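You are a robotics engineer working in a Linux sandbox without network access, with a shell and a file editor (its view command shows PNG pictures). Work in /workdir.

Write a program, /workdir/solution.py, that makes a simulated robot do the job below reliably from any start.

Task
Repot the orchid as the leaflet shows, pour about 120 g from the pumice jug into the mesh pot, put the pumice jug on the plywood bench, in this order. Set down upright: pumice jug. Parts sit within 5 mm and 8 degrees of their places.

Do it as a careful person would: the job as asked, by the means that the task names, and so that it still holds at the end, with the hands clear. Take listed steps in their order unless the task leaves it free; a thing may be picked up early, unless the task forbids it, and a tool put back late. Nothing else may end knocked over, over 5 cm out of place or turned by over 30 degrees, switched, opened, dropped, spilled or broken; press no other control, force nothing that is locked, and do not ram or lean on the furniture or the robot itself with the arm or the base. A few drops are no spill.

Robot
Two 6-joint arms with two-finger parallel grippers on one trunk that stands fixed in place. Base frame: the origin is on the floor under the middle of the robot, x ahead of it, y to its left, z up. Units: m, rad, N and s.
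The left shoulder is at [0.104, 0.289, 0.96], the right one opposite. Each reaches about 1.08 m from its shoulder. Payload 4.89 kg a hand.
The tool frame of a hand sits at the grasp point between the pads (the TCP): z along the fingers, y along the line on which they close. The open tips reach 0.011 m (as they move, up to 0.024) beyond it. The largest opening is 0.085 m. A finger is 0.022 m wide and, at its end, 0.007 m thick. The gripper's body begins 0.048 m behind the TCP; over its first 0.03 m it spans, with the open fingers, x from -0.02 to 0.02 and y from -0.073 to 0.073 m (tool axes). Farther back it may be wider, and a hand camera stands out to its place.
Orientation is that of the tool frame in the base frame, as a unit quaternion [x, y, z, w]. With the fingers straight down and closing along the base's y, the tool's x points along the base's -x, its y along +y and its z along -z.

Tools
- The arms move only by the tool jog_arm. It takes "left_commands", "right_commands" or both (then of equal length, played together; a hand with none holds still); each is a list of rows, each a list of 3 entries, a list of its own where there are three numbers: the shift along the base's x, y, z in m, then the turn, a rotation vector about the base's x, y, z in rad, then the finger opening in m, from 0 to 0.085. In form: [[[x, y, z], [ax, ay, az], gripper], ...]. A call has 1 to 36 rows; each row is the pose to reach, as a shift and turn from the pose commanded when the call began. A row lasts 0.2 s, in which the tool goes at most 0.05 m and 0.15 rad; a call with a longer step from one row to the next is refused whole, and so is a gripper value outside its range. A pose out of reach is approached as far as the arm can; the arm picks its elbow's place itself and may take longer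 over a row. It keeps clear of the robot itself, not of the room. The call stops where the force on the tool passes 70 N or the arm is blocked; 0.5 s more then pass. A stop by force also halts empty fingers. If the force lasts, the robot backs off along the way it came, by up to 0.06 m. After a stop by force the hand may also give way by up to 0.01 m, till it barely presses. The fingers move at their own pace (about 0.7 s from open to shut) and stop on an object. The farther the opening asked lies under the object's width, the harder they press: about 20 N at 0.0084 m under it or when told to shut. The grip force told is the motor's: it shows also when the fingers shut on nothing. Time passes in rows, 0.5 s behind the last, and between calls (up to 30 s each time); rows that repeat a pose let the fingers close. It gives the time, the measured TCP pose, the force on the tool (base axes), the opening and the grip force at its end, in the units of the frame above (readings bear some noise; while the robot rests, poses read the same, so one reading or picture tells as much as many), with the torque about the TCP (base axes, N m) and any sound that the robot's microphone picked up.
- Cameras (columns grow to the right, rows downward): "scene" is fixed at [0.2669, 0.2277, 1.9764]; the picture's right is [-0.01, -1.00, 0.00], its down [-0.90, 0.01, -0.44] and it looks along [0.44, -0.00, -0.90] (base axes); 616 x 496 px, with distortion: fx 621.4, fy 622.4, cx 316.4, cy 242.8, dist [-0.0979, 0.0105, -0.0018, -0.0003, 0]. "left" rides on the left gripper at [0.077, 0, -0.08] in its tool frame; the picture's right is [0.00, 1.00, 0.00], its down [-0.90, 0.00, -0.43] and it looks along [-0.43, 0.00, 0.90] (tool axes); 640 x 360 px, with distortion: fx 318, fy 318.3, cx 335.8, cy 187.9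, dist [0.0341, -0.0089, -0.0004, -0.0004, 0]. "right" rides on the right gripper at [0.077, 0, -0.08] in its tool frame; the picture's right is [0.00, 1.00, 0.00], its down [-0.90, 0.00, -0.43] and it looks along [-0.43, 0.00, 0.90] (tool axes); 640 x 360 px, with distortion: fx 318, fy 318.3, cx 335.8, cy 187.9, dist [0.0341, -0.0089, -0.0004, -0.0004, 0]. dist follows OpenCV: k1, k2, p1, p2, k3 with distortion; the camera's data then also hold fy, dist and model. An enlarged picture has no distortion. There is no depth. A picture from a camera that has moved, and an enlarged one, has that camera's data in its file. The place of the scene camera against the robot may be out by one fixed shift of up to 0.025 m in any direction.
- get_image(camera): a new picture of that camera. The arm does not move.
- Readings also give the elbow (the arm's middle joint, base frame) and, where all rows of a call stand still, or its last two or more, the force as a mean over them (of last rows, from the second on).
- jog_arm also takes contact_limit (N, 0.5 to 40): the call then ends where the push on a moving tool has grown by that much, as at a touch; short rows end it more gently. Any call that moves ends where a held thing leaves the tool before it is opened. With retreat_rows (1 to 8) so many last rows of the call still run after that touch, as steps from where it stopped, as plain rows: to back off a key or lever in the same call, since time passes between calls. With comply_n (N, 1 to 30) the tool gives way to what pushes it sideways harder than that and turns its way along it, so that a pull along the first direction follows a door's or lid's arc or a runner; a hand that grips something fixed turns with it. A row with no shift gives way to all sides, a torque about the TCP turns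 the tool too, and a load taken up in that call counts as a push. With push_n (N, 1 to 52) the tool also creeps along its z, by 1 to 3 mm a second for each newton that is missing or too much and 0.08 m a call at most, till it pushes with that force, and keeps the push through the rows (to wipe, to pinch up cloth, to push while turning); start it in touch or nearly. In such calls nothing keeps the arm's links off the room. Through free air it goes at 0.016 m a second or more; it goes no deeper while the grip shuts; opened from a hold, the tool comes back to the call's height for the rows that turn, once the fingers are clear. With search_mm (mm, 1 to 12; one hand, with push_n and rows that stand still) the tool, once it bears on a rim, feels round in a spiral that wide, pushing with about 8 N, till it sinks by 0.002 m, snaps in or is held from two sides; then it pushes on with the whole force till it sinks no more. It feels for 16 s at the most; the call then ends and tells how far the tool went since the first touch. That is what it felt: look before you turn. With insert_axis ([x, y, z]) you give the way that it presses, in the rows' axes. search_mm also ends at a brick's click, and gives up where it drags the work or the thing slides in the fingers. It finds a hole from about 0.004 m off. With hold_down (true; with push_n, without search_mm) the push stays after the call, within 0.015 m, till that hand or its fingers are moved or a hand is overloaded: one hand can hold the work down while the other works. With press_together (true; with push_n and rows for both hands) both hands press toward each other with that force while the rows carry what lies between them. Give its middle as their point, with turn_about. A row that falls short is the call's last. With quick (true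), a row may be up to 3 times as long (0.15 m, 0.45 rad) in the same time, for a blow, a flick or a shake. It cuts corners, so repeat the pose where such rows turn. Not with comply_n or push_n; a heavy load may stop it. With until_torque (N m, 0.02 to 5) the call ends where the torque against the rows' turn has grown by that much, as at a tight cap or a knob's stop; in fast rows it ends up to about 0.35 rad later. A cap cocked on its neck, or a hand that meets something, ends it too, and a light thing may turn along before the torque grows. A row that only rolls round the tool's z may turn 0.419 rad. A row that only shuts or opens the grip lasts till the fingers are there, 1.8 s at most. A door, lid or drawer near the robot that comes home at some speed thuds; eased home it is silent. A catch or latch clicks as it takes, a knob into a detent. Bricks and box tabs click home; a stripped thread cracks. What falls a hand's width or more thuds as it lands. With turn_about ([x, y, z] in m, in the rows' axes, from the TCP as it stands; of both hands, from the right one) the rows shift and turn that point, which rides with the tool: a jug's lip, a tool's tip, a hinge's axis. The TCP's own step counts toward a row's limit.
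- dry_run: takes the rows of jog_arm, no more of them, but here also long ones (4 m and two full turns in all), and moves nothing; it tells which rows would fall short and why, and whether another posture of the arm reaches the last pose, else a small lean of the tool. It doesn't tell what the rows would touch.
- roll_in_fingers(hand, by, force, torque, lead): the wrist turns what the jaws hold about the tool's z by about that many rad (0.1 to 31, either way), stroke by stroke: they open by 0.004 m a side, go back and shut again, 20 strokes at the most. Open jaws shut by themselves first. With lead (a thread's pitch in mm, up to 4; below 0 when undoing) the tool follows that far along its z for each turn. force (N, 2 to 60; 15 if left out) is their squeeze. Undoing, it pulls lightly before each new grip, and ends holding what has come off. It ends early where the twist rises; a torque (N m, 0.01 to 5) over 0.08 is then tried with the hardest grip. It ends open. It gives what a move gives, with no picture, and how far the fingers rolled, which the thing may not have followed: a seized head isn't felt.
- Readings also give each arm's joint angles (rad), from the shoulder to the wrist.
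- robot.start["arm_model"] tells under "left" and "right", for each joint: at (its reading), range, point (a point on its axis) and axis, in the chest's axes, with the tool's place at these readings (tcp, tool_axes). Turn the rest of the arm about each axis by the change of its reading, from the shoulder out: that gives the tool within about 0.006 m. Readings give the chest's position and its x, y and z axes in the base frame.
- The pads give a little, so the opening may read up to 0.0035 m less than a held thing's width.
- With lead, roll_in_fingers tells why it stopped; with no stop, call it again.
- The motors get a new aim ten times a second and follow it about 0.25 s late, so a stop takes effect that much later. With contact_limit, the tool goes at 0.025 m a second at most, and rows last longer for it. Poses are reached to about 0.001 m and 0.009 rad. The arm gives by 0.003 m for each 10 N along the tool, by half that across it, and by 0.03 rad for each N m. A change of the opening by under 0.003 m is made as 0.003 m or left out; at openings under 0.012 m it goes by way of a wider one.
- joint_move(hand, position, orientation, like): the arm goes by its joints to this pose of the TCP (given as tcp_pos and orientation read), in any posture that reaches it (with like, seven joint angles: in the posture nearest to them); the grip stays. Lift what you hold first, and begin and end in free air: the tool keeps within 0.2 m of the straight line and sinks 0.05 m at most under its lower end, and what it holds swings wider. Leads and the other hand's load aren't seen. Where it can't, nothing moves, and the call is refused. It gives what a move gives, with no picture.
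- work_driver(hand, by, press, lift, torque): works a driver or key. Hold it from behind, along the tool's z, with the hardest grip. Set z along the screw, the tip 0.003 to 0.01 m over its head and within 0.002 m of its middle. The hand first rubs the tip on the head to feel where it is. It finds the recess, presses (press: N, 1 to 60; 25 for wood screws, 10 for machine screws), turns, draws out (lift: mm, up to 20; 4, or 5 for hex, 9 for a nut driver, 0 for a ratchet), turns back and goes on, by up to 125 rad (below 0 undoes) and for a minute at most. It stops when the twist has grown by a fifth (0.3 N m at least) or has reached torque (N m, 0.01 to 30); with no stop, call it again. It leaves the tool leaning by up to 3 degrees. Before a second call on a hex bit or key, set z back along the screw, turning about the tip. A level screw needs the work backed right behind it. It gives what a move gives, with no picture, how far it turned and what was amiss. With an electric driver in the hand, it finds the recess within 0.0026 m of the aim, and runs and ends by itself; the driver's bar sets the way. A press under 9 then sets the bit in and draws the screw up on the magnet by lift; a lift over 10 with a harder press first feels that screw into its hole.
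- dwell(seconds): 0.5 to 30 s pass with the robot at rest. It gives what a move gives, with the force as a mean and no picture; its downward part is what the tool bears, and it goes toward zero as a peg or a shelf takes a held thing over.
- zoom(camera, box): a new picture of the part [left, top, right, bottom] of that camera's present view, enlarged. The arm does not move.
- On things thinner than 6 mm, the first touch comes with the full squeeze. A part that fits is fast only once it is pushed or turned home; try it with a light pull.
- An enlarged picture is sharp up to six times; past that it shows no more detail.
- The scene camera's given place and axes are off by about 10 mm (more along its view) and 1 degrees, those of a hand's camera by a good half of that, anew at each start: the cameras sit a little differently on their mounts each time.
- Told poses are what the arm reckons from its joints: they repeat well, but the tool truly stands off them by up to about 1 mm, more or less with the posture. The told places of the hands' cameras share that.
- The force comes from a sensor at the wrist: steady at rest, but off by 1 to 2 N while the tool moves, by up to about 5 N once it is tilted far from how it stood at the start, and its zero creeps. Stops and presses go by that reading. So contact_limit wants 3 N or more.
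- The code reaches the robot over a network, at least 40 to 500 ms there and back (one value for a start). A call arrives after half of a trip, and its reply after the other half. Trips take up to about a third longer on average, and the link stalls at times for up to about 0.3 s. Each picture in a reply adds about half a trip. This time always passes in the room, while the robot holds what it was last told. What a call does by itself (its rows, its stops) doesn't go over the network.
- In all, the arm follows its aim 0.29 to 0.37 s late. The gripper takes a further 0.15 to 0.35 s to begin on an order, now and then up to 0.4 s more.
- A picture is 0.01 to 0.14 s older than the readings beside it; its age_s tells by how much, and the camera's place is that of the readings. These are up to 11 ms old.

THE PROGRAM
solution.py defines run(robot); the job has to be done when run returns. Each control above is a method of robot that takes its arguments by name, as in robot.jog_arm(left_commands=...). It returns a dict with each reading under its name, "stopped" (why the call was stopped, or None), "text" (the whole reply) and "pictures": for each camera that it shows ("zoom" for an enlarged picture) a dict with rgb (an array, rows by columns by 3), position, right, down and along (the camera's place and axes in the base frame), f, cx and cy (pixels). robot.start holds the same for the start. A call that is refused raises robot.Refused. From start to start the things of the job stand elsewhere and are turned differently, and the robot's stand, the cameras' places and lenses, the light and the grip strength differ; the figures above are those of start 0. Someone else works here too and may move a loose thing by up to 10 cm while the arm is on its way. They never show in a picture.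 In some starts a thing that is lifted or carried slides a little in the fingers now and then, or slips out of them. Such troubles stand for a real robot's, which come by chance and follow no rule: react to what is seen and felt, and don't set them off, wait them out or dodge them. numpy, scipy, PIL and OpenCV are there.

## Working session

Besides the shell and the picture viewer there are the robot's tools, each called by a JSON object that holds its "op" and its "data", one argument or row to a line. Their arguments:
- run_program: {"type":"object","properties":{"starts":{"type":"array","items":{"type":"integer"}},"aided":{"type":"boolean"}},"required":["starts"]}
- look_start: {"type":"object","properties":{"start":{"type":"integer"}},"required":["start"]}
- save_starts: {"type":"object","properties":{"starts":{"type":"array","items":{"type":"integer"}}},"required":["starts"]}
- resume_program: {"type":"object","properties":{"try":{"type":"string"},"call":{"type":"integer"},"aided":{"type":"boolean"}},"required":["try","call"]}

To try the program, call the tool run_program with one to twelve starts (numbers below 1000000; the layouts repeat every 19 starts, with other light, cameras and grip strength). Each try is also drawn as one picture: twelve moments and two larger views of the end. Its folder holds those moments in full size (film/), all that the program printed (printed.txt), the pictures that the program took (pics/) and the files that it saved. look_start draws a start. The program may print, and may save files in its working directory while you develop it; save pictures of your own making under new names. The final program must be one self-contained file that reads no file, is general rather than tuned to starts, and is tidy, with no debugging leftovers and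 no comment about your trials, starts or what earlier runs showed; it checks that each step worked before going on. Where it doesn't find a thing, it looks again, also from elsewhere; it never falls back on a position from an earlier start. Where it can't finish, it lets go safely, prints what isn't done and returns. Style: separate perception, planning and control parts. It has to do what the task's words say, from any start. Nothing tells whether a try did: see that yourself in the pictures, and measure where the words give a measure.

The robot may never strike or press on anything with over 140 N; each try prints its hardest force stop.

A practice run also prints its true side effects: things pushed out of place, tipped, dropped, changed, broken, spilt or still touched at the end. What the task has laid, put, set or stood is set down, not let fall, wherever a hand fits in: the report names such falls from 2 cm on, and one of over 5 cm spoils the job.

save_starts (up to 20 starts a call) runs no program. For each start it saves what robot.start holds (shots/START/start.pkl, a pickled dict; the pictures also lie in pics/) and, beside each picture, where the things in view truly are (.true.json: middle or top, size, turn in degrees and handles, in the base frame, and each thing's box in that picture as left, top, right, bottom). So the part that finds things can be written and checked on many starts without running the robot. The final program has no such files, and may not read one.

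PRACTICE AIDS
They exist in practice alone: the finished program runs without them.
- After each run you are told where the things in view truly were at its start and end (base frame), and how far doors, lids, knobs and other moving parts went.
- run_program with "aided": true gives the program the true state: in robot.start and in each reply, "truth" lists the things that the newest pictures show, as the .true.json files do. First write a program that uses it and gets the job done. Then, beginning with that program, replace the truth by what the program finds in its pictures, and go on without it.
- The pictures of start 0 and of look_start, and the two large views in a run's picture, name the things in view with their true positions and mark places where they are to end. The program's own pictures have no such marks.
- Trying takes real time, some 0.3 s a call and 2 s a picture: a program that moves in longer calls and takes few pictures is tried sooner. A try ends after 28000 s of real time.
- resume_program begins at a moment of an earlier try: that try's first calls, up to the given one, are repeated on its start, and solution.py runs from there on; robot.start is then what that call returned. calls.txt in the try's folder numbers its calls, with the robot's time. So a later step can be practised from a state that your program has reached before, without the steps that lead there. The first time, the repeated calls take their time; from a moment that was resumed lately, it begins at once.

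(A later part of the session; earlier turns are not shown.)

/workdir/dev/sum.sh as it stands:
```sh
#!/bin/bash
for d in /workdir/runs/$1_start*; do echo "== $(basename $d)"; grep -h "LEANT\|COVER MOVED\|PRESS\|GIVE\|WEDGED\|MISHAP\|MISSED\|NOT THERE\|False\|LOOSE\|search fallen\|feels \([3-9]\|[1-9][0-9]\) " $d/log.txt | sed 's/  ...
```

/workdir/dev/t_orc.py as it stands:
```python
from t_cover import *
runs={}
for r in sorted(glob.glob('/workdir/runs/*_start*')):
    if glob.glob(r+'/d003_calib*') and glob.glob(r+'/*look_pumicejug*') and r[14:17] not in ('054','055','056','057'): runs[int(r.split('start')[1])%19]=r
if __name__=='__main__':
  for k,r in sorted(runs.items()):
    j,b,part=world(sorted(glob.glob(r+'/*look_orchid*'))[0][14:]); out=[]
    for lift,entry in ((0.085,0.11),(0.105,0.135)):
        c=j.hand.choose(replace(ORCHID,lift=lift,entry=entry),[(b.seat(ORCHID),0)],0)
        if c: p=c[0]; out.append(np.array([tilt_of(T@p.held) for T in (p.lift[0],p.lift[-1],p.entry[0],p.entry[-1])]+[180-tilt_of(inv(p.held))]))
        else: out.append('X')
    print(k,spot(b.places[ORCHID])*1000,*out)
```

{"op": "run_program", "data": {
  "starts": [260,261,262,263,264,265]
}}

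```text
start 260: the program ran to its end; ended at 1055 s after 336 calls; force stops 0; side effects: none; picture: runs/077_start260/film.png
truly, at the start (base frame, m): pot riser middle [0.585, 0.079, 0.75], turned -85.0 degrees; mesh pot middle [0.805, -0.102, 0.793], turned 19.0 degrees; air cone middle [0.659, 0.185, 0.764], turned -51.0 degrees; potbound orchid middle [0.836, 0.354, 0.869], turned -75.0 degrees; green cane middle [0.638, 0.348, 0.846], turned -90.0 degrees; water level gauge middle [0.635, 0.301, 0.791], turned -90.0 degrees; yellow name tag middle [0.636, 0.251, 0.791], turned -90.0 degrees; pumice jug middle [0.617, -0.147, 0.803], turned -13.0 degrees; plywood bench top [0.86, -0.179, 0.74], turned -90.0 degrees; green riser middle [0.65, -0.306, 0.807], turned -90.0 degrees; red riser middle [0.65, -0.254, 0.784], turned -90.0 degrees; blue riser middle [0.65, -0.358, 0.799], turned -90.0 degrees
truly, at the end (base frame, m): mesh pot middle [0.781, 0.161, 0.821], turned -91.0 degrees; potbound orchid middle [0.782, 0.165, 0.902], turned -91.0 degrees; green cane middle [0.828, 0.16, 0.932], turned -104.0 degrees; water level gauge middle [0.76, 0.121, 0.877], turned -91.0 degrees; yellow name tag middle [0.76, 0.203, 0.887], turned -153.0 degrees; pumice jug middle [0.612, -0.094, 0.803], turned 158.0 degrees; plywood bench top [0.86, -0.179, 0.74], turned -90.0 degrees; blue riser middle [0.65, -0.358, 0.799], turned -90.0 degrees; yellow riser middle [0.65, -0.41, 0.792], turned -90.0 degrees; green riser middle [0.65, -0.306, 0.807], turned -90.0 degrees; pressure gauge middle [0.65, -0.462, 0.771], turned -90.0 degrees; red riser middle [0.65, -0.254, 0.784], turned -90.0 degrees
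Done; about 122 g were poured.

start 261: the program ran to its end; ended at 980 s after 312 calls; force stops 0; side effects: none; picture: runs/077_start261/film.png
truly, at the start (base frame, m): pot riser middle [0.668, 0.067, 0.75], turned -65.0 degrees; mesh pot middle [0.88, 0.016, 0.793], turned -90.0 degrees; air cone middle [0.666, 0.181, 0.764], turned 46.0 degrees; potbound orchid middle [0.846, 0.405, 0.869], turned -87.0 degrees; green cane middle [0.688, 0.398, 0.846], turned -90.0 degrees; water level gauge middle [0.685, 0.351, 0.791], turned -90.0 degrees; yellow name tag middle [0.686, 0.301, 0.791], turned -90.0 degrees; pumice jug middle [0.688, -0.08, 0.803], turned 88.0 degrees; plywood bench top [0.91, -0.129, 0.74], turned -90.0 degrees
truly, at the end (base frame, m): mesh pot middle [0.829, 0.211, 0.821], turned -90.0 degrees; potbound orchid middle [0.832, 0.216, 0.902], turned -93.0 degrees; green cane middle [0.876, 0.211, 0.932], turned -101.0 degrees; water level gauge middle [0.808, 0.171, 0.877], turned -90.0 degrees; yellow name tag middle [0.805, 0.254, 0.887], turned -152.0 degrees; pumice jug middle [0.635, -0.104, 0.803], turned 158.0 degrees; plywood bench top [0.91, -0.129, 0.74], turned -90.0 degrees; yellow riser middle [0.7, -0.36, 0.792], turned -90.0 degrees; blue riser middle [0.7, -0.308, 0.799], turned -90.0 degrees; pressure gauge middle [0.7, -0.412, 0.771], turned -90.0 degrees; green riser middle [0.7, -0.256, 0.807], turned -90.0 degrees
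While placing the cane: the cane is not in the hand.
Done; about 118 g were poured.

start 262: the program ran to its end; ended at 897 s after 286 calls; force stops 0; side effects: none; picture: runs/077_start262/film.png
truly, at the start (base frame, m): pot riser middle [0.677, 0.228, 0.75], turned -95.0 degrees; mesh pot middle [0.846, 0.064, 0.793], turned 105.0 degrees; air cone middle [0.741, 0.429, 0.764], turned 47.0 degrees; potbound orchid middle [0.834, 0.5, 0.869], turned -99.0 degrees; green cane middle [0.688, 0.448, 0.846], turned -90.0 degrees; water level gauge middle [0.685, 0.401, 0.791], turned -90.0 degrees; yellow name tag middle [0.686, 0.351, 0.791], turned -90.0 degrees; pumice jug middle [0.676, -0.045, 0.803], turned -150.0 degrees; plywood bench top [0.91, -0.079, 0.74], turned -90.0 degrees
truly, at the end (base frame, m): mesh pot middle [0.83, 0.262, 0.821], turned -89.0 degrees; potbound orchid middle [0.833, 0.265, 0.902], turned -89.0 degrees; green cane middle [0.88, 0.261, 0.932], turned -95.0 degrees; water level gauge middle [0.81, 0.221, 0.877], turned -88.0 degrees; yellow name tag middle [0.807, 0.302, 0.887], turned -151.0 degrees; pumice jug middle [0.638, -0.049, 0.803], turned 140.0 degrees; plywood bench top [0.91, -0.079, 0.74], turned -90.0 degrees; blue riser middle [0.7, -0.258, 0.799], turned -90.0 degrees
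Done; about 115 g were poured.

start 263: the program ran to its end; ended at 1134 s after 344 calls; force stops 0; side effects: none; picture: runs/077_start263/film.png
truly, at the start (base frame, m): pot riser middle [0.596, 0.01, 0.75], turned -8.0 degrees; mesh pot middle [0.764, -0.059, 0.793], turned 92.0 degrees; air cone middle [0.559, 0.143, 0.764], turned 42.0 degrees; potbound orchid middle [0.73, 0.391, 0.869], turned -119.0 degrees; green cane middle [0.588, 0.348, 0.846], turned -90.0 degrees; water level gauge middle [0.585, 0.301, 0.791], turned -90.0 degrees; yellow name tag middle [0.586, 0.251, 0.791], turned -90.0 degrees; pumice jug middle [0.57, -0.152, 0.803], turned -130.0 degrees; plywood bench top [0.81, -0.179, 0.74], turned -90.0 degrees; green riser middle [0.6, -0.306, 0.807], turned -90.0 degrees; red riser middle [0.6, -0.254, 0.784], turned -90.0 degrees; blue riser middle [0.6, -0.358, 0.799], turned -90.0 degrees; yellow riser middle [0.6, -0.41, 0.792], turned -90.0 degrees
truly, at the end (base frame, m): mesh pot middle [0.73, 0.161, 0.821], turned -90.0 degrees; potbound orchid middle [0.732, 0.167, 0.902], turned -91.0 degrees; green cane middle [0.777, 0.161, 0.932], turned -95.0 degrees; water level gauge middle [0.709, 0.121, 0.877], turned -91.0 degrees; yellow name tag middle [0.708, 0.202, 0.887], turned -152.0 degrees; pumice jug middle [0.543, -0.084, 0.803], turned 132.0 degrees; plywood bench top [0.81, -0.179, 0.74], turned -90.0 degrees; blue riser middle [0.6, -0.358, 0.799], turned -90.0 degrees; yellow riser middle [0.6, -0.41, 0.792], turned -90.0 degrees; green riser middle [0.6, -0.306, 0.807], turned -90.0 degrees; pressure gauge middle [0.6, -0.462, 0.771], turned -90.0 degrees; red riser middle [0.6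, -0.254, 0.784], turned -90.0 degrees
While placing the air cone: the fingers met something on their way to the air cone.
While placing the air cone: the air cone is not in the hand.
While placing the air cone: the fingers met something on their way to the air cone.
Done; about 119 g were poured.

start 264: the program ran to its end; ended at 960 s after 310 calls; force stops 0; side effects: none; picture: runs/077_start264/film.png
truly, at the start (base frame, m): pot riser middle [0.572, 0.082, 0.75], turned -126.0 degrees; mesh pot middle [0.885, -0.053, 0.793], turned 168.0 degrees; air cone middle [0.747, -0.11, 0.764], turned 18.0 degrees; potbound orchid middle [0.703, 0.374, 0.869], turned -112.0 degrees; green cane middle [0.588, 0.349, 0.846], turned -90.0 degrees; water level gauge middle [0.585, 0.301, 0.791], turned -90.0 degrees; yellow name tag middle [0.586, 0.251, 0.791], turned -90.0 degrees; pumice jug middle [0.565, -0.144, 0.803], turned 31.0 degrees; plywood bench top [0.81, -0.179, 0.74], turned -90.0 degrees; glazed cover pot middle [0.73, 0.161, 0.798], turned -90.0 degrees; outgrown clear pot middle [0.701, 0.37, 0.776], turned -112.0 degrees; green riser middle [0.6, -0.306, 0.807], turned -90.0 degrees; red riser middle [0.6, -0.254, 0.784], turned -90.0 degrees
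truly, at the end (base frame, m): mesh pot middle [0.731, 0.161, 0.821], turned -88.0 degrees; air cone middle [0.732, 0.161, 0.796], turned 19.0 degrees; potbound orchid middle [0.733, 0.166, 0.902], turned -89.0 degrees; green cane middle [0.781, 0.163, 0.932], turned -95.0 degrees; water level gauge middle [0.711, 0.12, 0.877], turned -89.0 degrees; yellow name tag middle [0.707, 0.201, 0.887], turned -150.0 degrees; pumice jug middle [0.543, -0.086, 0.803], turned 134.0 degrees; plywood bench top [0.81, -0.179, 0.74], turned -90.0 degrees; blue riser middle [0.6, -0.358, 0.799], turned -90.0 degrees; yellow riser middle [0.6, -0.41, 0.792], turned -90.0 degrees; green riser middle [0.6, -0.306, 0.807], turned -90.0 degrees; pressure gauge middle [0.6, -0.462, 0.771], turned -90.0 degrees; red riser middle [0.6, -0.254, 0.784], turned -90.0 degrees
Done; about 117 g were poured.

start 265: the program ran to its end; ended at 1113 s after 353 calls; force stops 0; side effects: none; picture: runs/077_start265/film.png
truly, at the start (base frame, m): pot riser middle [0.719, 0.075, 0.75], turned -176.0 degrees; mesh pot middle [0.958, -0.054, 0.793], turned -156.0 degrees; air cone middle [0.659, 0.375, 0.764], turned -28.0 degrees; potbound orchid middle [0.83, 0.377, 0.869], turned -71.0 degrees; green cane middle [0.738, 0.349, 0.846], turned -90.0 degrees; water level gauge middle [0.735, 0.301, 0.791], turned -90.0 degrees; yellow name tag middle [0.736, 0.251, 0.791], turned -90.0 degrees; pumice jug middle [0.779, -0.056, 0.803], turned 88.0 degrees; plywood bench top [0.96, -0.179, 0.74], turned -90.0 degrees
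truly, at the end (base frame, m): pot riser middle [0.88, 0.161, 0.758], turned -150.0 degrees; mesh pot middle [0.88, 0.162, 0.821], turned -90.0 degrees; potbound orchid middle [0.882, 0.166, 0.902], turned -90.0 degrees; green cane middle [0.926, 0.162, 0.932], turned -90.0 degrees; water level gauge middle [0.86, 0.122, 0.877], turned -90.0 degrees; yellow name tag middle [0.859, 0.204, 0.887], turned -151.0 degrees; pumice jug middle [0.682, -0.152, 0.803], turned 159.0 degrees; plywood bench top [0.96, -0.179, 0.74], turned -90.0 degrees; blue riser middle [0.75, -0.358, 0.799], turned -90.0 degrees; yellow riser middle [0.75, -0.41, 0.792], turned -90.0 degrees; green riser middle [0.75, -0.306, 0.807], turned -90.0 degrees; pressure gauge middle [0.75, -0.462, 0.771], turned -90.0 degrees
Done; about 116 g were poured.
```

```bash
cd /workdir; dev/sum.sh 077; echo; grep -n "air cone\|MISHAP\|PRESS" runs/077_start263/log.txt | cut -c1-170; echo; grep -n "cane\|MISHAP" runs/077_start261/log.txt | cut -c1-170;  grep -n "cane\|MISHAP" runs/077_start260/log.txt | cut -c1-170
```

```text
== 077_start260
 404 look orchid [784.0 159.4 773.0] yaw -94.1 tilt 0.2 su 0.77 0.77 0.78 0.64 SEAT [1. 2.8 0.8] -3.9 0.61 False
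0.0 T7 98.7 T2 105.4 T2 110.9 T1 113.6 T1 121.5 
== 077_start261
 422 MISHAP the cane is not in the hand w 0.0 [686.6 395.3 988.9] yaw -180.0 tilt 171.3 stopped in row 8 (left hand): the hel
0.0 T8 102.7 T2 111.0 T1 114.0 T1 118.1 
== 077_start262
0.0 T8 90.6 T3 106.4 T2 115.3 
== 077_start263
 320 look air cone [727.9 161.3 781.4] yaw 13.8 tilt 1.7 su 0.93 0.96 0.86 0.90 SEAT [-1.4 -2.2 8.5] 0.3 1.78 False
 320 GIVE 0.004 air cone
 327 NOT THERE air cone [727.9 165.5 780.8] yaw 13.8 tilt 1.7 0.79
 335 GIVE 0.004 air cone
 350 MISHAP the fingers met something on their way to the air cone w 0.0403 [727.5 162.3 885.4] yaw 118.8 tilt 178.9 None
 357 look air cone [726.3 161.2 781.1] yaw 13.7 tilt 1.7 su 0.93 0.88 0.95 0.90 SEAT [-0.8 -1.8 6.5] -0.6 1.36 False
 357 GIVE 0.004 air cone
 365 NOT THERE air cone [726.3 165.2 780.6] yaw 13.7 tilt 1.7 0.79
 373 look air cone [724.1 161.4 786.6] yaw 13.7 tilt 1.4 su 0.79 0.88 0.93 0.85 SEAT [-1.9 -3.5 11.8] -0.7 2.5 False
 373 GIVE 0.004 air cone
0.0 T9 101.7 T2 110.4 T1 119.1 
== 077_start264
0.0 T9 76.2 T4 97.9 T3 114.7 T1 116.7 
== 077_start265
 235 NOT THERE mesh pot [955.5 -54.7 739.2] yaw -62.8 tilt 0.0 0.32
 247 MISSED mesh pot [958.4 -53.2 739.1] yaw -66.4 tilt 0.0 su 0.29 0.30 0.20
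 260 MISSED mesh pot [958.4 -53.2 739.1] yaw -66.4 tilt 0.0 su 0.33 0.31 0.21
 423 lowered air cone feels 3 [-1.7 3.2 -2.9] tilt 0
0.0 T9 95.1 T3 105.3 T2 114.4 T1 114.9 T1 116.0 

6:   40 search air cone [558.4 144.1 735.1] yaw 10.0 tilt 0.0 su 0.74
24:  277 look air cone [559.3 143.4 740.5] yaw 6.4 tilt 0.0 su 0.96
25:  295   took air cone w 0.0227 F 29.3 tool [558.9 143.6 819.8] yaw 111.8 tilt 179.8
26:  299   held air cone [ 1.2 -1.5 -3.4] ang 1.1 su 0.82
27:  308   lowered air cone feels 2 [-0.6 -0.1 -1.9] tilt 0
28:  320 look air cone [727.9 161.3 781.4] yaw 13.8 tilt 1.7 su 0.93 0.96 0.86 0.90 SEAT [-1.4 -2.2  8.5] 0.3 1.78 False
29:  320 GIVE 0.004 air cone
30:  327 NOT THERE air cone [727.9 165.5 780.8] yaw 13.8 tilt 1.7 0.79
31:  335 look air cone [729.6 162.4 774.5] yaw 13.7 tilt 1.0 su 0.75 0.86 0.93 0.81 SEAT [-1.1  0.1  0.3] -0.0 0.23 True
32:  335 GIVE 0.004 air cone
33:  350 MISHAP the fingers met something on their way to the air cone | w 0.0403 [727.5 162.3 885.4] yaw 118.8 tilt 178.9 None
34:  357 look air cone [726.3 161.2 781.1] yaw 13.7 tilt 1.7 su 0.93 0.88 0.95 0.90 SEAT [-0.8 -1.8  6.5] -0.6 1.36 False
35:  357 GIVE 0.004 air cone
36:  365 NOT THERE air cone [726.3 165.2 780.6] yaw 13.7 tilt 1.7 0.79
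37:  373 look air cone [724.1 161.4 786.6] yaw 13.7 tilt 1.4 su 0.79 0.88 0.93 0.85 SEAT [-1.9 -3.5 11.8] -0.7 2.5 False
38:  373 GIVE 0.004 air cone
39:  382 NOT THERE air cone [724.2 167.0 786.2] yaw 13.7 tilt 1.4 0.68
40:  389 look air cone [723.5 161.3 787.6] yaw 4.2 tilt 1.3 su 0.82 0.91 0.84 0.77 SEAT [-2.2 -3.9 13. ] 4.8 2.76 False
41:  389 GIVE 0.004 air cone
42:  405 MISHAP the air cone is not in the hand | w 0.0151 [723.0 162.4 838.9] yaw 124.2 tilt 178.6 None
43:  418 look air cone [724.5 161.1 779.1] yaw -0.8 tilt 1.8 su 0.80 0.98 0.89 0.81 SEAT [-0.5 -1.2  4.6] -1.1 0.96 False
44:  418 GIVE 0.01 air cone
45:  456 NOT THERE air cone [727.5 163.8 779.0] yaw -0.8 tilt 1.8 0.80
46:  466 look air cone [724.4 161.2 778.2] yaw 10.0 tilt 1.8 su 0.82 1.00 1.00 0.89 SEAT [-0.4 -1.1  3.6] -5.4 0.76 True
47:  466 GIVE 0.01 air cone
48:  506 MISHAP the fingers met something on their way to the air cone | w 0.0403 [720.7 160.2 888.1] yaw -125.1 tilt 178.0 None
49:  513 look air cone [724.7 161.0 778.4] yaw 7.9 tilt 1.8 su 0.84 1.00 1.00 0.85 SEAT [-0.3 -0.9  3.3] -7.4 0.68 True

7:   40 search cane [684.2 402.4 739.6] yaw 2.0 tilt 2.1 su 0.82
34:  407 look cane [684.3 400.6 745.5] yaw 0.0 tilt 2.0 su 0.98
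35:  422 MISHAP the cane is not in the hand | w 0.0 [686.6 395.3 988.9] yaw -180.0 tilt 171.3 stopped in row 8 (left hand): the held thing left the tool; the commanded po
36:  440 look cane [683.6 400.5 745.4] yaw 0.0 tilt 3.2 su 1.00
37:  455   took cane w 0.0066 F 23.8 tool [689.9 395.1 989.2] yaw 179.8 tilt 172.7
38:  468   lowered cane feels 2 [ 0.  -0.3 -0.5] tilt 0
39:  493 look cane [875.5 210.9 831.2] yaw 2.0 tilt 0.4 su 0.90 0.88 0.90 0.65 SEAT [ 0.  -0.3 -0.7] 2.1 0.24 True
7:   41 search cane [633.9 351.3 741.1] yaw 4.0 tilt 2.2 su 0.53
38:  467 look cane [635.2 350.2 745.9] yaw 2.0 tilt 2.0 su 0.98
39:  483   took cane w 0.0068 F 36.2 tool [640.1 345.9 989.5] yaw -177.7 tilt 178.1
40:  496   lowered cane feels 2 [-0.5  0.3  0.2] tilt 0
41:  516 look cane [828.5 160.2 831.8] yaw -0.3 tilt 0.3 su 0.89 0.89 0.90 0.67 SEAT [0.3 0.1 0.1] 0.4 0.17 True
```

```bash
cd /workdir; cut -c1-170 runs/077_start263/log.txt | sed -n '9,23p;50,62p'; ls runs/077_start263 | grep -i "cone"; cat dev/off.py dev/t_show.py
```

```text
  133 mount [-0.6  2.8 12.6] [ 1.1 -4.9 -4. ] edges [468.  532.  740.1] cover [730.8 161.5 740.1] yaw 0.0 tilt 0.0
  149 align [-0.8  4.1  1.8] [ 6.5 -5.7  1.5] 0.79 0.79 0.88 0.79 0.78 0.88
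  162 look cover pot [730.8 161.2 739.4] yaw 0.0 tilt 0.0 su 0.93
  166 look riser [597.2 10.7 739.6] yaw 52.1 tilt 0.0 su 0.87
  181   took riser w 0.0028 F 25.7 tool [589.7 28.3 804.2] yaw 111.9 tilt 167.0
  186   held riser [0.6 0.6 1.2] ang 0.5 su 0.88
  196   lowered riser feels 2 [ 0.4 -0.4 -1.3] tilt 0
  209 look cover pot [730.9 161.2 739.5] yaw 0.0 tilt 0.0 su 0.90
  212 look riser [731.8 161.4 747.8] yaw 30.1 tilt 0.0 su 0.86 0.69 0.70 SEAT [-0.1 -1.  -0.3] 0.1 0.22 True
  216 look cover pot [731.0 161.4 739.3] yaw 0.0 tilt 0.0 su 0.90
  220 look mesh pot [765.0 -58.8 739.8] yaw -178.1 tilt 0.0 su 0.85
  235   took mesh pot w 0.0053 F 28.6 tool [735.6 -113.3 885.7] yaw 152.1 tilt 170.8
  248   held mesh pot [0.2 0.2 0.3] ang 0.9 su 0.89
  257   lowered mesh pot feels 2 [-0.3  0.2 -0.7] tilt 0
  273 look mesh pot [731.5 161.0 767.7] yaw 0.6 tilt 0.1 su 0.82 0.82 0.82 SEAT [ 0.8 -0.5 -0.4] 0.6 0.3 True
  516 look mesh pot [726.1 160.9 768.1] yaw 2.6 tilt 0.0 su 0.79 0.78 0.78 SEAT [-4.7 -0.7 -0. ] 2.6 1.37 False
  537   took mesh pot w 0.0045 F 27.8 tool [767.5 206.0 888.0] yaw -42.6 tilt 171.3
  539   held mesh pot [-2.1  1.2 -0.1] ang 1.9 su 0.92
  544   lowered mesh pot feels 2 [-0.2  0.1 -0.4] tilt 0
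  560 look mesh pot [731.2 161.7 768.1] yaw 0.1 tilt 0.1 su 0.80 0.80 0.81 SEAT [ 0.5  0.2 -0. ] 0.1 0.11 True
  574 look orchid [728.6 386.6 740.3] yaw -118.7 tilt 0.3 su 0.77
  592   took orchid w 0.0269 F 29.1 tool [720.8 374.1 1045.4] yaw 61.6 tilt 179.4
  596   held orchid [-0.5  2.6 -2.2] ang 0.8 su 0.73
  605   lowered orchid feels 2 [-0.1 -0.5  1.6] tilt 0
  628 look orchid [731.0 162.1 773.2] yaw -90.4 tilt 0.1 su 0.80 0.80 0.81 0.69 SEAT [-0.3 -0.3  1.1] -0.4 0.24 True
  642 look cane [586.0 351.1 746.1] yaw 4.0 tilt 2.0 su 0.96
  657   took cane w 0.0067 F 29.9 tool [590.5 346.2 990.0] yaw -175.7 tilt 178.0
  670   lowered cane feels 2 [-0.  -0.4 -0.2] tilt 0
d016_look_aircone.pkl
d017_near_aircone.pkl
d018_carried_aircone.pkl
d019_look_aircone.pkl
d020_near_aircone.pkl
d021_look_aircone.pkl
d022_near_aircone.pkl
d023_look_aircone.pkl
d024_near_aircone.pkl
d025_look_aircone.pkl
d026_near_aircone.pkl
d027_look_aircone.pkl
d028_look_aircone.pkl
d029_near_aircone.pkl
d030_look_aircone.pkl
d031_look_aircone.pkl
import sys,glob,pickle,os,time
os.environ['OMP_NUM_THREADS']='1'
src=''.join(open(f).read() for f in sorted(glob.glob('/workdir/src/[a-f]_*.py')))
import types
mod=types.ModuleType('sol'); sys.modules['sol']=mod; exec(compile(src,'sol','exec'),mod.__dict__); mod.log=lambda *a:None
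globals().update({k:v for k,v in mod.__dict__.items() if not k.startswith('__')})
np.set_printoptions(precision=1,suppress=True,linewidth=200)
PARTS={p.name:p for p in (COVER,OLD_POT,HOLDER,RISER,MESH,CONE,ORCHID,CANE,GAUGE,TAG,JUG)}
def load(f):
    d=pickle.load(open(glob.glob(f if f.startswith('/') else '/workdir/runs/'+f)[0],'rb')); cam=Camera()
    if d['kind']!='level': cam.mount=d['mount']; cam.wood=d['wood']
    vs=[]
    for v in d['views']:
        rgb=cv2.imdecode(v['png'],1); T=v['told']
        V=View(dict(rgb=rgb,position=T[:3,3],right=T[:3,0],down=T[:3,1],along=T[:3,2],f=v['focal'][0],fy=v['focal'][1],cx=v['centre'][0],cy=v['centre'][1],dist=v['lens']),cam,v['fingers']); V.rgb=rgb; vs.append(V)
    d['views']=vs; d['places']={PARTS[n]:P for n,P in d['places'].items()}; d['part']=PARTS.get(d['name']); return d
def draw(view,items,k=1):
    im=cv2.resize(view.rgb[...,::-1],None,fx=k,fy=k,interpolation=cv2.INTER_CUBIC).copy()
    for looks,P,col in items:
        for x,y in view.project(outline(looks,P[None],view)[0][:,0]): cv2.circle(im,(int((x+.5)*k),int((y+.5)*k)),1,col,-1)
    return im
def fmt(P): return f"[{P[0,3]*1000:.1f} {P[1,3]*1000:.1f} {P[2,3]*1000:.1f}] yaw {yaw_of(P):.1f} tilt {tilt_of(P):.1f}"
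from t_orc import *
for k,r in sorted(runs.items()):
    f=[x for x in sorted(glob.glob(r+'/*near_pumicejug*'))][-1]
    j,b,part=world(f[14:]); sp=b.space(JUG); jug=pouring_jug(sp,b.places[MESH]); c=j.hand.choose(jug,[(b.places[JUG],0)],0)
    if not c: print(k,'no'); continue
    held=c[0].held; S=shaking(sp,b.places[JUG],held); show=S[-1]
    over=at(spot(show)+0.39*Z,60)@DOWN@inv(j.watcher.lens); way=np.array(resample([WATCHING,over],0.03,5))
    rs=Space(j.watcher.kinematics,b.edges,[sp.tree.data]); 
    R=np.concatenate([j.watcher.kinematics.solve(way)[2],apply(way,hand_spheres(0.085)[:,:3])],1).reshape(-1,3)
    T=show@inv(held); Lp=np.vstack([j.arm.kinematics.solve(T)[2],apply(T,hand_spheres(0.012)[-10:,:3])])
    print(k,fmt(b.places[JUG]),'show',(spot(show)-spot(b.places[JUG]))*1000,'side',np.sign(rotvec(show,S[0])@show[:3,0]),'tooltilt',round(tilt_of(T)),'R strain',rs.strain(way).round(2),'clear',(rs.clearance(way,0.085).min()*1000).round(),'arms',round(cKDTree(R).query(Lp)[0].min()*1000))
```

```bash
cd /workdir; sed -n 1,330p src/c_perception.py
```

```text
# ======================================================================================
# Perception
# ======================================================================================

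@dataclass(frozen=True)
class Looks:
    """What a thing shows in a picture, in the thing's frame."""
    marks: tuple                  # rows of a colour, whether it shows there (1 or -1), and points
    sides: tuple = ()             # further marks, which move when the thing is turned
    edges: np.ndarray = None      # sharp edges, as dashes
    shaft: tuple = ()             # a round body: radius and height at its lower and upper end
    wobble: float = 0.0           # how far it may lean where it stands
    hidden: float = -1.0          # height up to which it stands in a hole
    enough: float = 0.55          # support with which it counts as seen
    lettered: tuple = ()          # heights between which a rod bears print, which tells its top


def slot_edges(across, along):
    corners = np.array([(across, along, 0), (-across, along, 0), (-across, -along, 0), (across, -along, 0)])
    return chain(*apply(TAG_SLOT @ at(MESH_HEIGHT * Z), corners[[0, 1, 2, 3, 0]]))


def disc(radius, height):
    return np.vstack([circle(radius, height, 10), circle(radius / 2, height, 5)])


def leaf_margins():
    """Both margins of the orchid's outer leaves, each given by its tip and three bends a side in mm."""
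    leaves = np.array([
        (-94, 23, 254, -56, 23, 228, -36, 19, 194, -24, 11, 147, -69, 7, 241, -45, 0, 206, -22, 0, 135),
        (-73, -5, 187, -50, 5, 174, -38, 5, 160, -32, 5, 140, -59, -10, 179, -44, -11, 163, -29, -10, 129),
        (81, 7, 235, 59, 12, 209, 45, 14, 188, 29, 11, 146, 53, 3, 226, 33, -1, 197, 21, 0, 147),
        (73, -6, 186, 58, 2, 177, 44, 6, 162, 32, 7, 133, 51, -10, 177, 43, -7, 163, 34, -4, 134)]).reshape(4, 7, 3)
    curve = np.vander(np.linspace(0.1, 3, 14), 4) @ inv(np.vander(range(4)))
    return curve @ leaves[:, [[0, 1, 2, 3], [0, 4, 5, 6]]] / 1000


LOOKS = {
    COVER: Looks((("blue", 1, disc(0.064, 0.115)), ("blue", -1, circle(0.086, 0.115, 12))),
                 edges=ring(COVER_RIM, COVER_HEIGHT, 80)),
    RISER: Looks(
        (("grey", 1, np.vstack([circle(0.045, 0.02, 18), circle(0.003, 0.02, 6)])),
         ("wood", 1, np.vstack([circle(0.06, 0.02, 12), circle(0.03, 0.02, 13)]))),
        edges=np.vstack([ring(0.047, 0.02, 36), ring(0.043, 0.02, 36), ring(0.047, 0, 24)] + [
            apply(turn(Z, spoke), chain((0.012, y, 0.02), (0.04, y, 0.02), step=0.007))
            for spoke in range(0, 360, 60) for y in (0.0015, -0.0015)])),
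    MESH: Looks(
        (("dark", 1, disc(0.052, 0.105)), ("dark", -1, circle(0.078, 0.105, 14)),
         ("blue", -1, disc(0.05, 0.105))),
        edges=np.vstack([ring(MESH_RIM, 0.105, 44), ring(0.0604, 0.105, 28),
                         slot_edges(0.0045, 0.0135), slot_edges(0.0025, 0.011)]
                        + [ring(radius, 0.105, 12, spot(CANE_TUBE)) for radius in (0.0073, 0.0048)]
                        + [ring(radius, 0.105, 12, spot(GAUGE_TUBE)) for radius in (0.0098, 0.0075)])),
    CONE: Looks((("green", 1, np.vstack([disc(0.02, 0.004), line(0.01 * Z, 0.046 * Z, 0.007)])),
                 ("green", -1, circle(0.031, 0, 14))),
                edges=np.vstack([ring(0.024, 0.0035, 40), ring(0.005, 0.048, 16)])),
    ORCHID: Looks((("green", 1, line(0.085 * Z, 0.2 * Z, 0.01)),),
                  (("green", 1, leaf_margins().mean(1)[:, 2::2].reshape(-1, 3)),),
                  np.vstack([dashes(margin) for leaf in leaf_margins() for margin in leaf]), wobble=2),
    CANE: Looks((("green", 1, line(0.04 * Z, 0.197 * Z, 0.008)),
                 ("green", -1, np.vstack([circle(0.018, z, 6) for z in (0.06, 0.12, 0.18)]))),
                edges=np.vstack([ring(0.0035, z, 10) for z in (0, 0.2)]), shaft=((0.0035, 0), (0.0035, 0.2)),
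                wobble=2, hidden=0.035, enough=0.72),
    GAUGE: Looks(tuple((colour, -1, line(0.035 * Z, 0.075 * Z, 0.004)) for colour in ("wood", "yellow")),
                 edges=np.vstack([ring(0.006, z, 10) for z in (0, 0.066, 0.075, 0.084)]),
                 shaft=((0.006, 0), (0.006, 0.085)), wobble=1.5, hidden=0.03, enough=0.65),
    TAG: Looks((("yellow", 1, line(0.04 * Z, 0.087 * Z, 0.004)),),
               (("yellow", 1, np.vstack([line((0, y, 0.04), (0, y, 0.087), 0.008) for y in (-0.007, 0.007)])),),
               chain((0, -0.009, 0), (0, -0.009, 0.09), (0, 0.009, 0.09), (0, 0.009, 0), (0, -0.009, 0),
                     step=0.003), wobble=1.5, hidden=0.032, enough=0.68),
    JUG: Looks(
        (("grey", 1, np.vstack([disc(0.03, 0.03), disc(0.03, 0.06)])),
         ("grey", -1, np.vstack([circle(0.06, 0, 14), circle(0.055, 0.125, 14)]))),
        (("grey", 1, line((0.05, 0, 0.103), (0.072, 0, 0.098), 0.004)),
         ("grey", -1, np.array([(0.07, -0.02, 0.1), (0.07, 0.02, 0.1), (0.088, -0.012, 0.1), (0.088, 0.012, 0.1)]))),
        np.vstack([ring(JUG_RIM, JUG_HEIGHT, 40), ring(0.04, JUG_HEIGHT, 40), ring(0.039, 0, 24)] + [
            chain((0.047, y, 0.103), (0.066, y, 0.102), (0.073, y, 0.097), step=0.004)
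            for y in (-0.0055, 0.0055)]), ((0.039, 0.002), (0.0425, 0.12))),
}


def rod_marks(colour, radius, low, high):
    """The colour along a rod, and none of it round the rod or beyond its ends."""
    beside = [circle(radius + 0.012, z, 4) for z in np.linspace(low, high, 4)]
    return ((colour, 1, line(low * Z, high * Z, (high - low) / 14)),
            (colour, -1, np.vstack(beside + [np.outer((low - 0.012, high + 0.012) * 2, Z)])))


# Things that have fallen over: the tilt at which they come to rest, and their looks then.
FALLEN = {
    MESH: (82, Looks(
        (("dark", 1, np.vstack([circle(0.03, z, 5) for z in (0.01, 0.04, 0.07, 0.095)])),
         ("dark", -1, np.vstack([circle(0.1, 0.09, 8), circle(0.085, 0.02, 8), disc(0.02, -0.045)]))),
        edges=np.vstack([LOOKS[MESH].edges, ring(0.047, 0, 24)]), shaft=((0.047, 0), (0.0625, 0.098)), enough=0.4)),
    CONE: (110, Looks(
        (("green", 1, np.vstack([disc(0.018, 0.002), line(0.01 * Z, 0.044 * Z, 0.005)])),
         ("green", -1, np.vstack([circle(0.036, 0, 8), circle(0.028, 0.045, 8), disc(0.004, 0.062)]))),
        edges=np.vstack([ring(0.024, 0, 24), ring(0.024, 0.004, 24), ring(0.005, 0.048, 10)]),
        shaft=((0.0115, 0.015), (0.0115, 0.035)), enough=0.5)),
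    ORCHID: (90, Looks(
        (("rough", 1, np.vstack([circle(0.022, z, 6) for z in (0.014, 0.04, 0.066)])),
         ("rough", -1, np.vstack([circle(0.045, 0.02, 6), circle(0.045, 0.055, 6), circle(0.012, -0.016, 5)])),
         ("green", 1, np.vstack([line((x, 0, 0.088), (x, 0, 0.15), 0.013) for x in (-0.02, 0, 0.02)])),
         ("green", -1, np.vstack([circle(0.012, 0.055, 6), circle(0.044, 0.098, 6)]))),
        edges=np.vstack([LOOKS[ORCHID].edges] + [apply(turn(Z, side), chain(
            (0.024, 0, 0.08), (0.029, 0, 0.09), (0.03, 0, 0.1), (0.028, 0, 0.113), (0.023, 0, 0.123), step=0.002))
            for side in (0, 180)]), shaft=((0.028, 0.015), (0.028, 0.07)), enough=0.3)),
    CANE: (90, replace(LOOKS[CANE], marks=rod_marks("green", 0.0035, 0.004, 0.196), hidden=-1, enough=0.6)),
    GAUGE: (90, replace(LOOKS[GAUGE], marks=rod_marks("grey", 0.006, 0.004, 0.085), hidden=-1,
                        enough=0.55, lettered=(0.064, 0.084))),
    TAG: (90, replace(LOOKS[TAG], marks=rod_marks("yellow", 0.009, 0.004, 0.086), hidden=-1,
                      lettered=(0.06, 0.08))),
}
JUG_TOP = Looks((), edges=np.vstack([ring(radius, JUG_HEIGHT, 60) for radius in (JUG_RIM, 0.04)]))
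JUG_SIDE = Looks((), shaft=LOOKS[JUG].shaft, edges=np.vstack([
    ring(JUG_RIM, JUG_HEIGHT, 30), ring(0.039, 0, 20),
    chain((0.045, 0, 0.032), (0.062, 0, 0.0385), (0.0675, 0, 0.045), (0.0685, 0, 0.075)),
    chain((0.045, 0, 0.02), (0.068, 0, 0.029), (0.0775, 0, 0.038), (0.0795, 0, 0.05), (0.0795, 0, 0.075))]))


def finger_corners(tool, opening):
    """The corners of four convex pieces that cover the fingers."""
    pad = ((-0.001, 0.001), (0.008, 0.001), (0.015, -0.02), (0.015, -0.04), (-0.001, -0.04))
    link = ((-0.001, -0.036), (0.022, -0.034), (0.036, -0.05), (0.036, -0.06), (-0.01, -0.06))
    return [apply(tool, np.array([(x, side * (opening / 2 + y), finger_tip(opening) + z)
                                  for x in (-width, width) for y, z in piece]))
            for side in (1, -1) for piece, width in ((pad, 0.012), (link, 0.018))]


def plays(spread=0.0, rise=0.0, tilt=0.0, yaw=0.0):
    """How far a pose may be off: its shift and turn along and about the three axes."""
    return np.array([spread, spread, rise, *np.radians([tilt, tilt, yaw])])


class Camera:
    """What is learnt about a camera: the error of its mount, and the colour that wood has in it."""

    def __init__(self):
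        self.mount, self.wood = np.eye(4), np.log([190.0, 162.0, 125.0])


class View:
    """A picture, with the corners of the fingers that may show in it."""

    def __init__(self, picture, camera, fingers=()):
        self.camera, self.fingers, self.maps = camera, fingers, {}
        self.light = np.log(np.float32(picture["rgb"]) + 8)
        self.size = np.array(self.light.shape[1::-1])
        self.told = rigid(picture["position"], Rotation.from_matrix(
            np.column_stack([picture[axis] for axis in ("right", "down", "along")])).as_rotvec())
        self.focal = np.array([picture["f"], picture.get("fy", picture["f"])])
        self.centre = np.array([picture["cx"], picture["cy"]])
        self.lens = picture.get("dist", np.zeros(5))

    @property
    def pose(self):
        return self.told @ self.camera.mount

    def project(self, points):
        inverse = inv(self.pose)
        local = inverse[:3, :3] @ points.reshape(-1, 3).T + inverse[:3, 3:]
        x, y = np.clip(local[:2] / np.maximum(local[2], 1e-3), -1.5, 1.5)
        k1, k2, p1, p2, _ = self.lens
        r2 = x * x + y * y
        gain = 1 + r2 * (k1 + r2 * k2) + 2 * (p1 * y + p2 * x)
        pixels = np.array([x * gain + p2 * r2, y * gain + p1 * r2]) * self.focal[:, None] + self.centre[:, None]
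        return pixels.T.reshape(*points.shape[:-1], 2)

    def scale(self, points):
        """Pixels to the metre at the points."""
        return self.focal[0] / np.maximum(apply(inv(self.pose), points)[..., 2], 0.02)

    def box(self, points):
        """The part of the picture that takes in the points."""
        pixels = self.project(points)
        half = self.size * np.clip(((np.ptp(pixels, axis=0) + 36) / self.size).max(), 1 / 5, 1) / 2
        middle = np.clip((pixels.min(0) + pixels.max(0)) / 2, half, self.size - half)
        return np.r_[middle - half, middle + half].astype(int).tolist()

    @cached_property
    def clear(self):
        """One where the picture shows something other than the fingers."""
        mask = np.pad(np.ones(self.size[::-1] - 6, np.float32), 3)
        for corners in self.fingers:
            cv2.fillConvexPoly(mask, cv2.convexHull(np.int32(self.project(corners))), 0)
        return mask

    @cached_property
    def tones(self):
        """The picture with the colour given back that its bright parts have lost."""
        smooth = cv2.GaussianBlur(self.light, (0, 0), 0.7)
        grey = smooth.mean(-1, keepdims=True)
        return np.float32(grey + (smooth - grey) / np.interp(np.exp(grey), (150, 210, 245), (1, 0.8, 0.48)))

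    @cached_property
    def glaring(self):
        """Where the picture has the cream colour of wood that is too bright for the camera."""
        red, green, blue = cv2.split(np.exp(cv2.GaussianBlur(self.light, (0, 0), 0.7)))
        return (red > 255) & (green - blue > 34) & (blue > 165)

    @cached_property
    def roughness(self):
        """How much the brightness varies over a few pixels."""
        light = cv2.GaussianBlur(self.light.mean(-1), (0, 0), 0.7)
        return cv2.GaussianBlur(abs(light - cv2.GaussianBlur(light, (0, 0), 2.5)), (0, 0), 2)

    def colour(self, name, blur):
        """From 1 where the picture has that colour to -1 where it has not."""
        if (name, blur) not in self.maps:
            red, green, blue = cv2.split((self.tones - np.float32(self.camera.wood)) * ~self.glaring[..., None])
            warm, verdant, bright = red - blue, green - red, (red + green + blue) / 3
            margins = {"wood": (warm + 0.16, 0.4 - warm, 0.13 - verdant, verdant + 0.15, bright + 1.2),
                       "grey": (-0.15 - warm, warm + 0.45, 0.2 - verdant, (bright + 0.9) / 4),
                       "dark": ((-0.5 - bright) / 4,),
                       "blue": (-0.6 - warm, blue - green - 0.3),
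                       "green": (verdant - 0.19, green - blue + 0.08),
                       "rough": (2 * (self.roughness - 0.045),),
                       "yellow": (green - blue - 0.45, 0.12 - verdant, verdant + 0.2)}[name]
            shown = np.clip(np.min(margins, 0) / 0.04, -1, 1) * self.clear
            self.maps[name, blur] = cv2.GaussianBlur(shown, (0, 0), blur)
        return self.maps[name, blur]

    def grain(self, blur):
        """The direction across edges as a complex number of twice its angle, near 1 for clear ones."""
        if blur not in self.maps:
            smooth = cv2.GaussianBlur(self.light, (0, 0), max(0.7, blur / 2))
            slope = cv2.Sobel(smooth, cv2.CV_32F, 1, 0) + 1j * cv2.Sobel(smooth, cv2.CV_32F, 0, 1)
            grain = (slope ** 2).sum(-1)
            grain *= self.clear / (np.sqrt(abs(grain)) + 1e-6) / (np.sqrt(abs(grain)) + 0.4 / blur ** 0.5)
            real, imaginary = (cv2.GaussianBlur(half, (0, 0), blur) for half in (grain.real, grain.imag))
            self.maps[blur] = real + 1j * imaginary
        return self.maps[blur]

    def trace(self, strokes, reach):
        """Where the picture's edges pass the strokes: pixels, their normals, and which were found."""
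        start, end = np.moveaxis(self.project(strokes), 1, 0)
        along = (end - start) / np.maximum(norm(end - start, axis=1, keepdims=True), 1e-9)
        across = along[:, ::-1] * [1, -1]
        reach = max(1.5, reach * np.median(self.scale(strokes[:, 0])))
        ways = np.arange(-reach - 1, reach + 1.1, 0.5)
        pixels = (start + ways[:, None, None] * across) + np.arange(-2, 3)[:, None, None, None] * along
        smooth = cv2.GaussianBlur(self.light, (0, 0), 0.7)
        profile = np.mean([cv2.remap(smooth, np.float32(band), None, cv2.INTER_CUBIC) for band in pixels], 0)
        step = norm(profile[2:] - profile[:-2], axis=-1)
        peak, each = step[1:-1].argmax(0) + 1, np.arange(len(strokes))
        before, top, after = step[peak - 1, each], step[peak, each], step[peak + 1, each]
        way = ways[peak + 1] + 0.25 * (before - after) / np.minimum(before - 2 * top + after, -1e-6)
        found = (top > np.maximum(np.maximum(before, after), 0.03)) & (pick(self.clear, start) > 0.5)
        return start + way[:, None] * across, across, found


def pick(image, pixels):
    """The image's values at the pixels, and zero outside it."""
    return map_coordinates(image, [pixels[..., 1], pixels[..., 0]], order=1)


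def outline(looks, poses, view):
    """The edges that a thing at each of the poses shows to a view, as strokes in the base frame."""
    shapes = [(poses, looks.edges)]
    if looks.shaft:
        low, high = (radius * X + height * Z for radius, height in looks.shaft)
        contour = chain(low, high, step=norm(high - low) / 20)
        x, y, _ = spot(inv(poses) @ view.pose).T
        for side in (1, -1):
            flank = np.arctan2(y, x) + side * np.arccos(np.minimum(1, low[0] / np.hypot(x, y)))
            shapes.append((poses @ rigids(np.outer(flank, np.r_[0, 0, 0, Z])), contour))
    points = [apply(frames, strokes[strokes[:, 0, 2] > looks.hidden].reshape(-1, 3)) for frames, strokes in shapes]
    return np.hstack(points).reshape(len(poses), -1, 2, 3)


def blur_for(view, pose, width):
    """A width at the thing in pixels, in steps of half an octave so that the maps can be kept."""
    return float(2 ** (np.round(2 * np.log2(max(0.7, width * view.scale(spot(pose))))) / 2))


def colour_score(looks, views, poses, width):
    """How well the colours agree with a thing at each pose, from -1 to 1; the worst mark counts most."""
    scores = []
    for name, sign, points in looks.marks + looks.sides:
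        agreed, shown = 0, 0.5
        for view in views:
            pixels = view.project(apply(poses, points))
            agreed += sign * pick(view.colour(name, blur_for(view, poses[len(poses) // 2], width)), pixels).mean(-1)
            shown += pick(view.clear, pixels).mean(-1)
        scores.append(agreed / shown)
    return (np.min(scores, 0) + np.mean(scores, 0)) / 2 if scores else np.zeros(len(poses))


def edge_score(looks, views, poses, width):
    """How well the pictures' edges agree with a thing at each pose, from -1 to 1."""
    scores = []
    for view in views:
        start, end = np.moveaxis(view.project(outline(looks, poses, view)), 2, 0)
        along = (end - start) @ [1, 1j] + 1e-9
        grain = pick(view.grain(blur_for(view, poses[0], width)), start)
        scores.append(-(grain * (along.conj() / abs(along)) ** 2).real.mean(-1))
    return np.mean(scores, 0)


def match(looks, views, poses, width):
    return colour_score(looks, views, poses, width) / 4 + edge_score(looks, views, poses, width)


def misses(view, strokes, traced):
    """How far the strokes lie from the edges that were traced for them, in units of the noise."""
    pixels, across, found = traced
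    noise = np.maximum(0.4, 0.0004 * view.scale(strokes[:, 0]))
    return (np.sum((view.project(strokes[:, 0]) - pixels) * across, 1) / noise)[found]


def fit(looks, views, guess, play, pivot=np.eye(4)):
    """A thing's pose near the guess, and the share of its features that the views bear out.

    The play counts in the frame of the pivot, which is given in the frame of the thing."""
    random = np.random.default_rng(0)
    posed = lambda changes: guess @ pivot @ rigids(changes * play) @ inv(pivot)
    best = np.zeros((1, 6))
    for shrink, width in ((1, 0.002), (0.5, 0.002), (0.3, 0.0014), (0.15, 0.001), (0.08, 0.0007), (0.04, 0.0007)):
        tries = np.vstack([best, random.choice(best, 500) + shrink * random.normal(size=(500, 6))])
        scores = match(looks, views, posed(tries), width) - 0.002 * np.sum(tries ** 2, 1)
        best = tries[np.argsort(-scores)[:20]]
    change = best[0]
    strokes = lambda change: [outline(looks, posed(change[None]), view)[0] for view in views]
    errors = lambda change: np.concatenate(list(map(misses, views, strokes(change), traces)))

    def costs(change):
        error = errors(change)
        return np.r_[np.sign(error) * np.sqrt(np.log1p(error ** 2) * 30 / max(len(error), 1)), change]
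```

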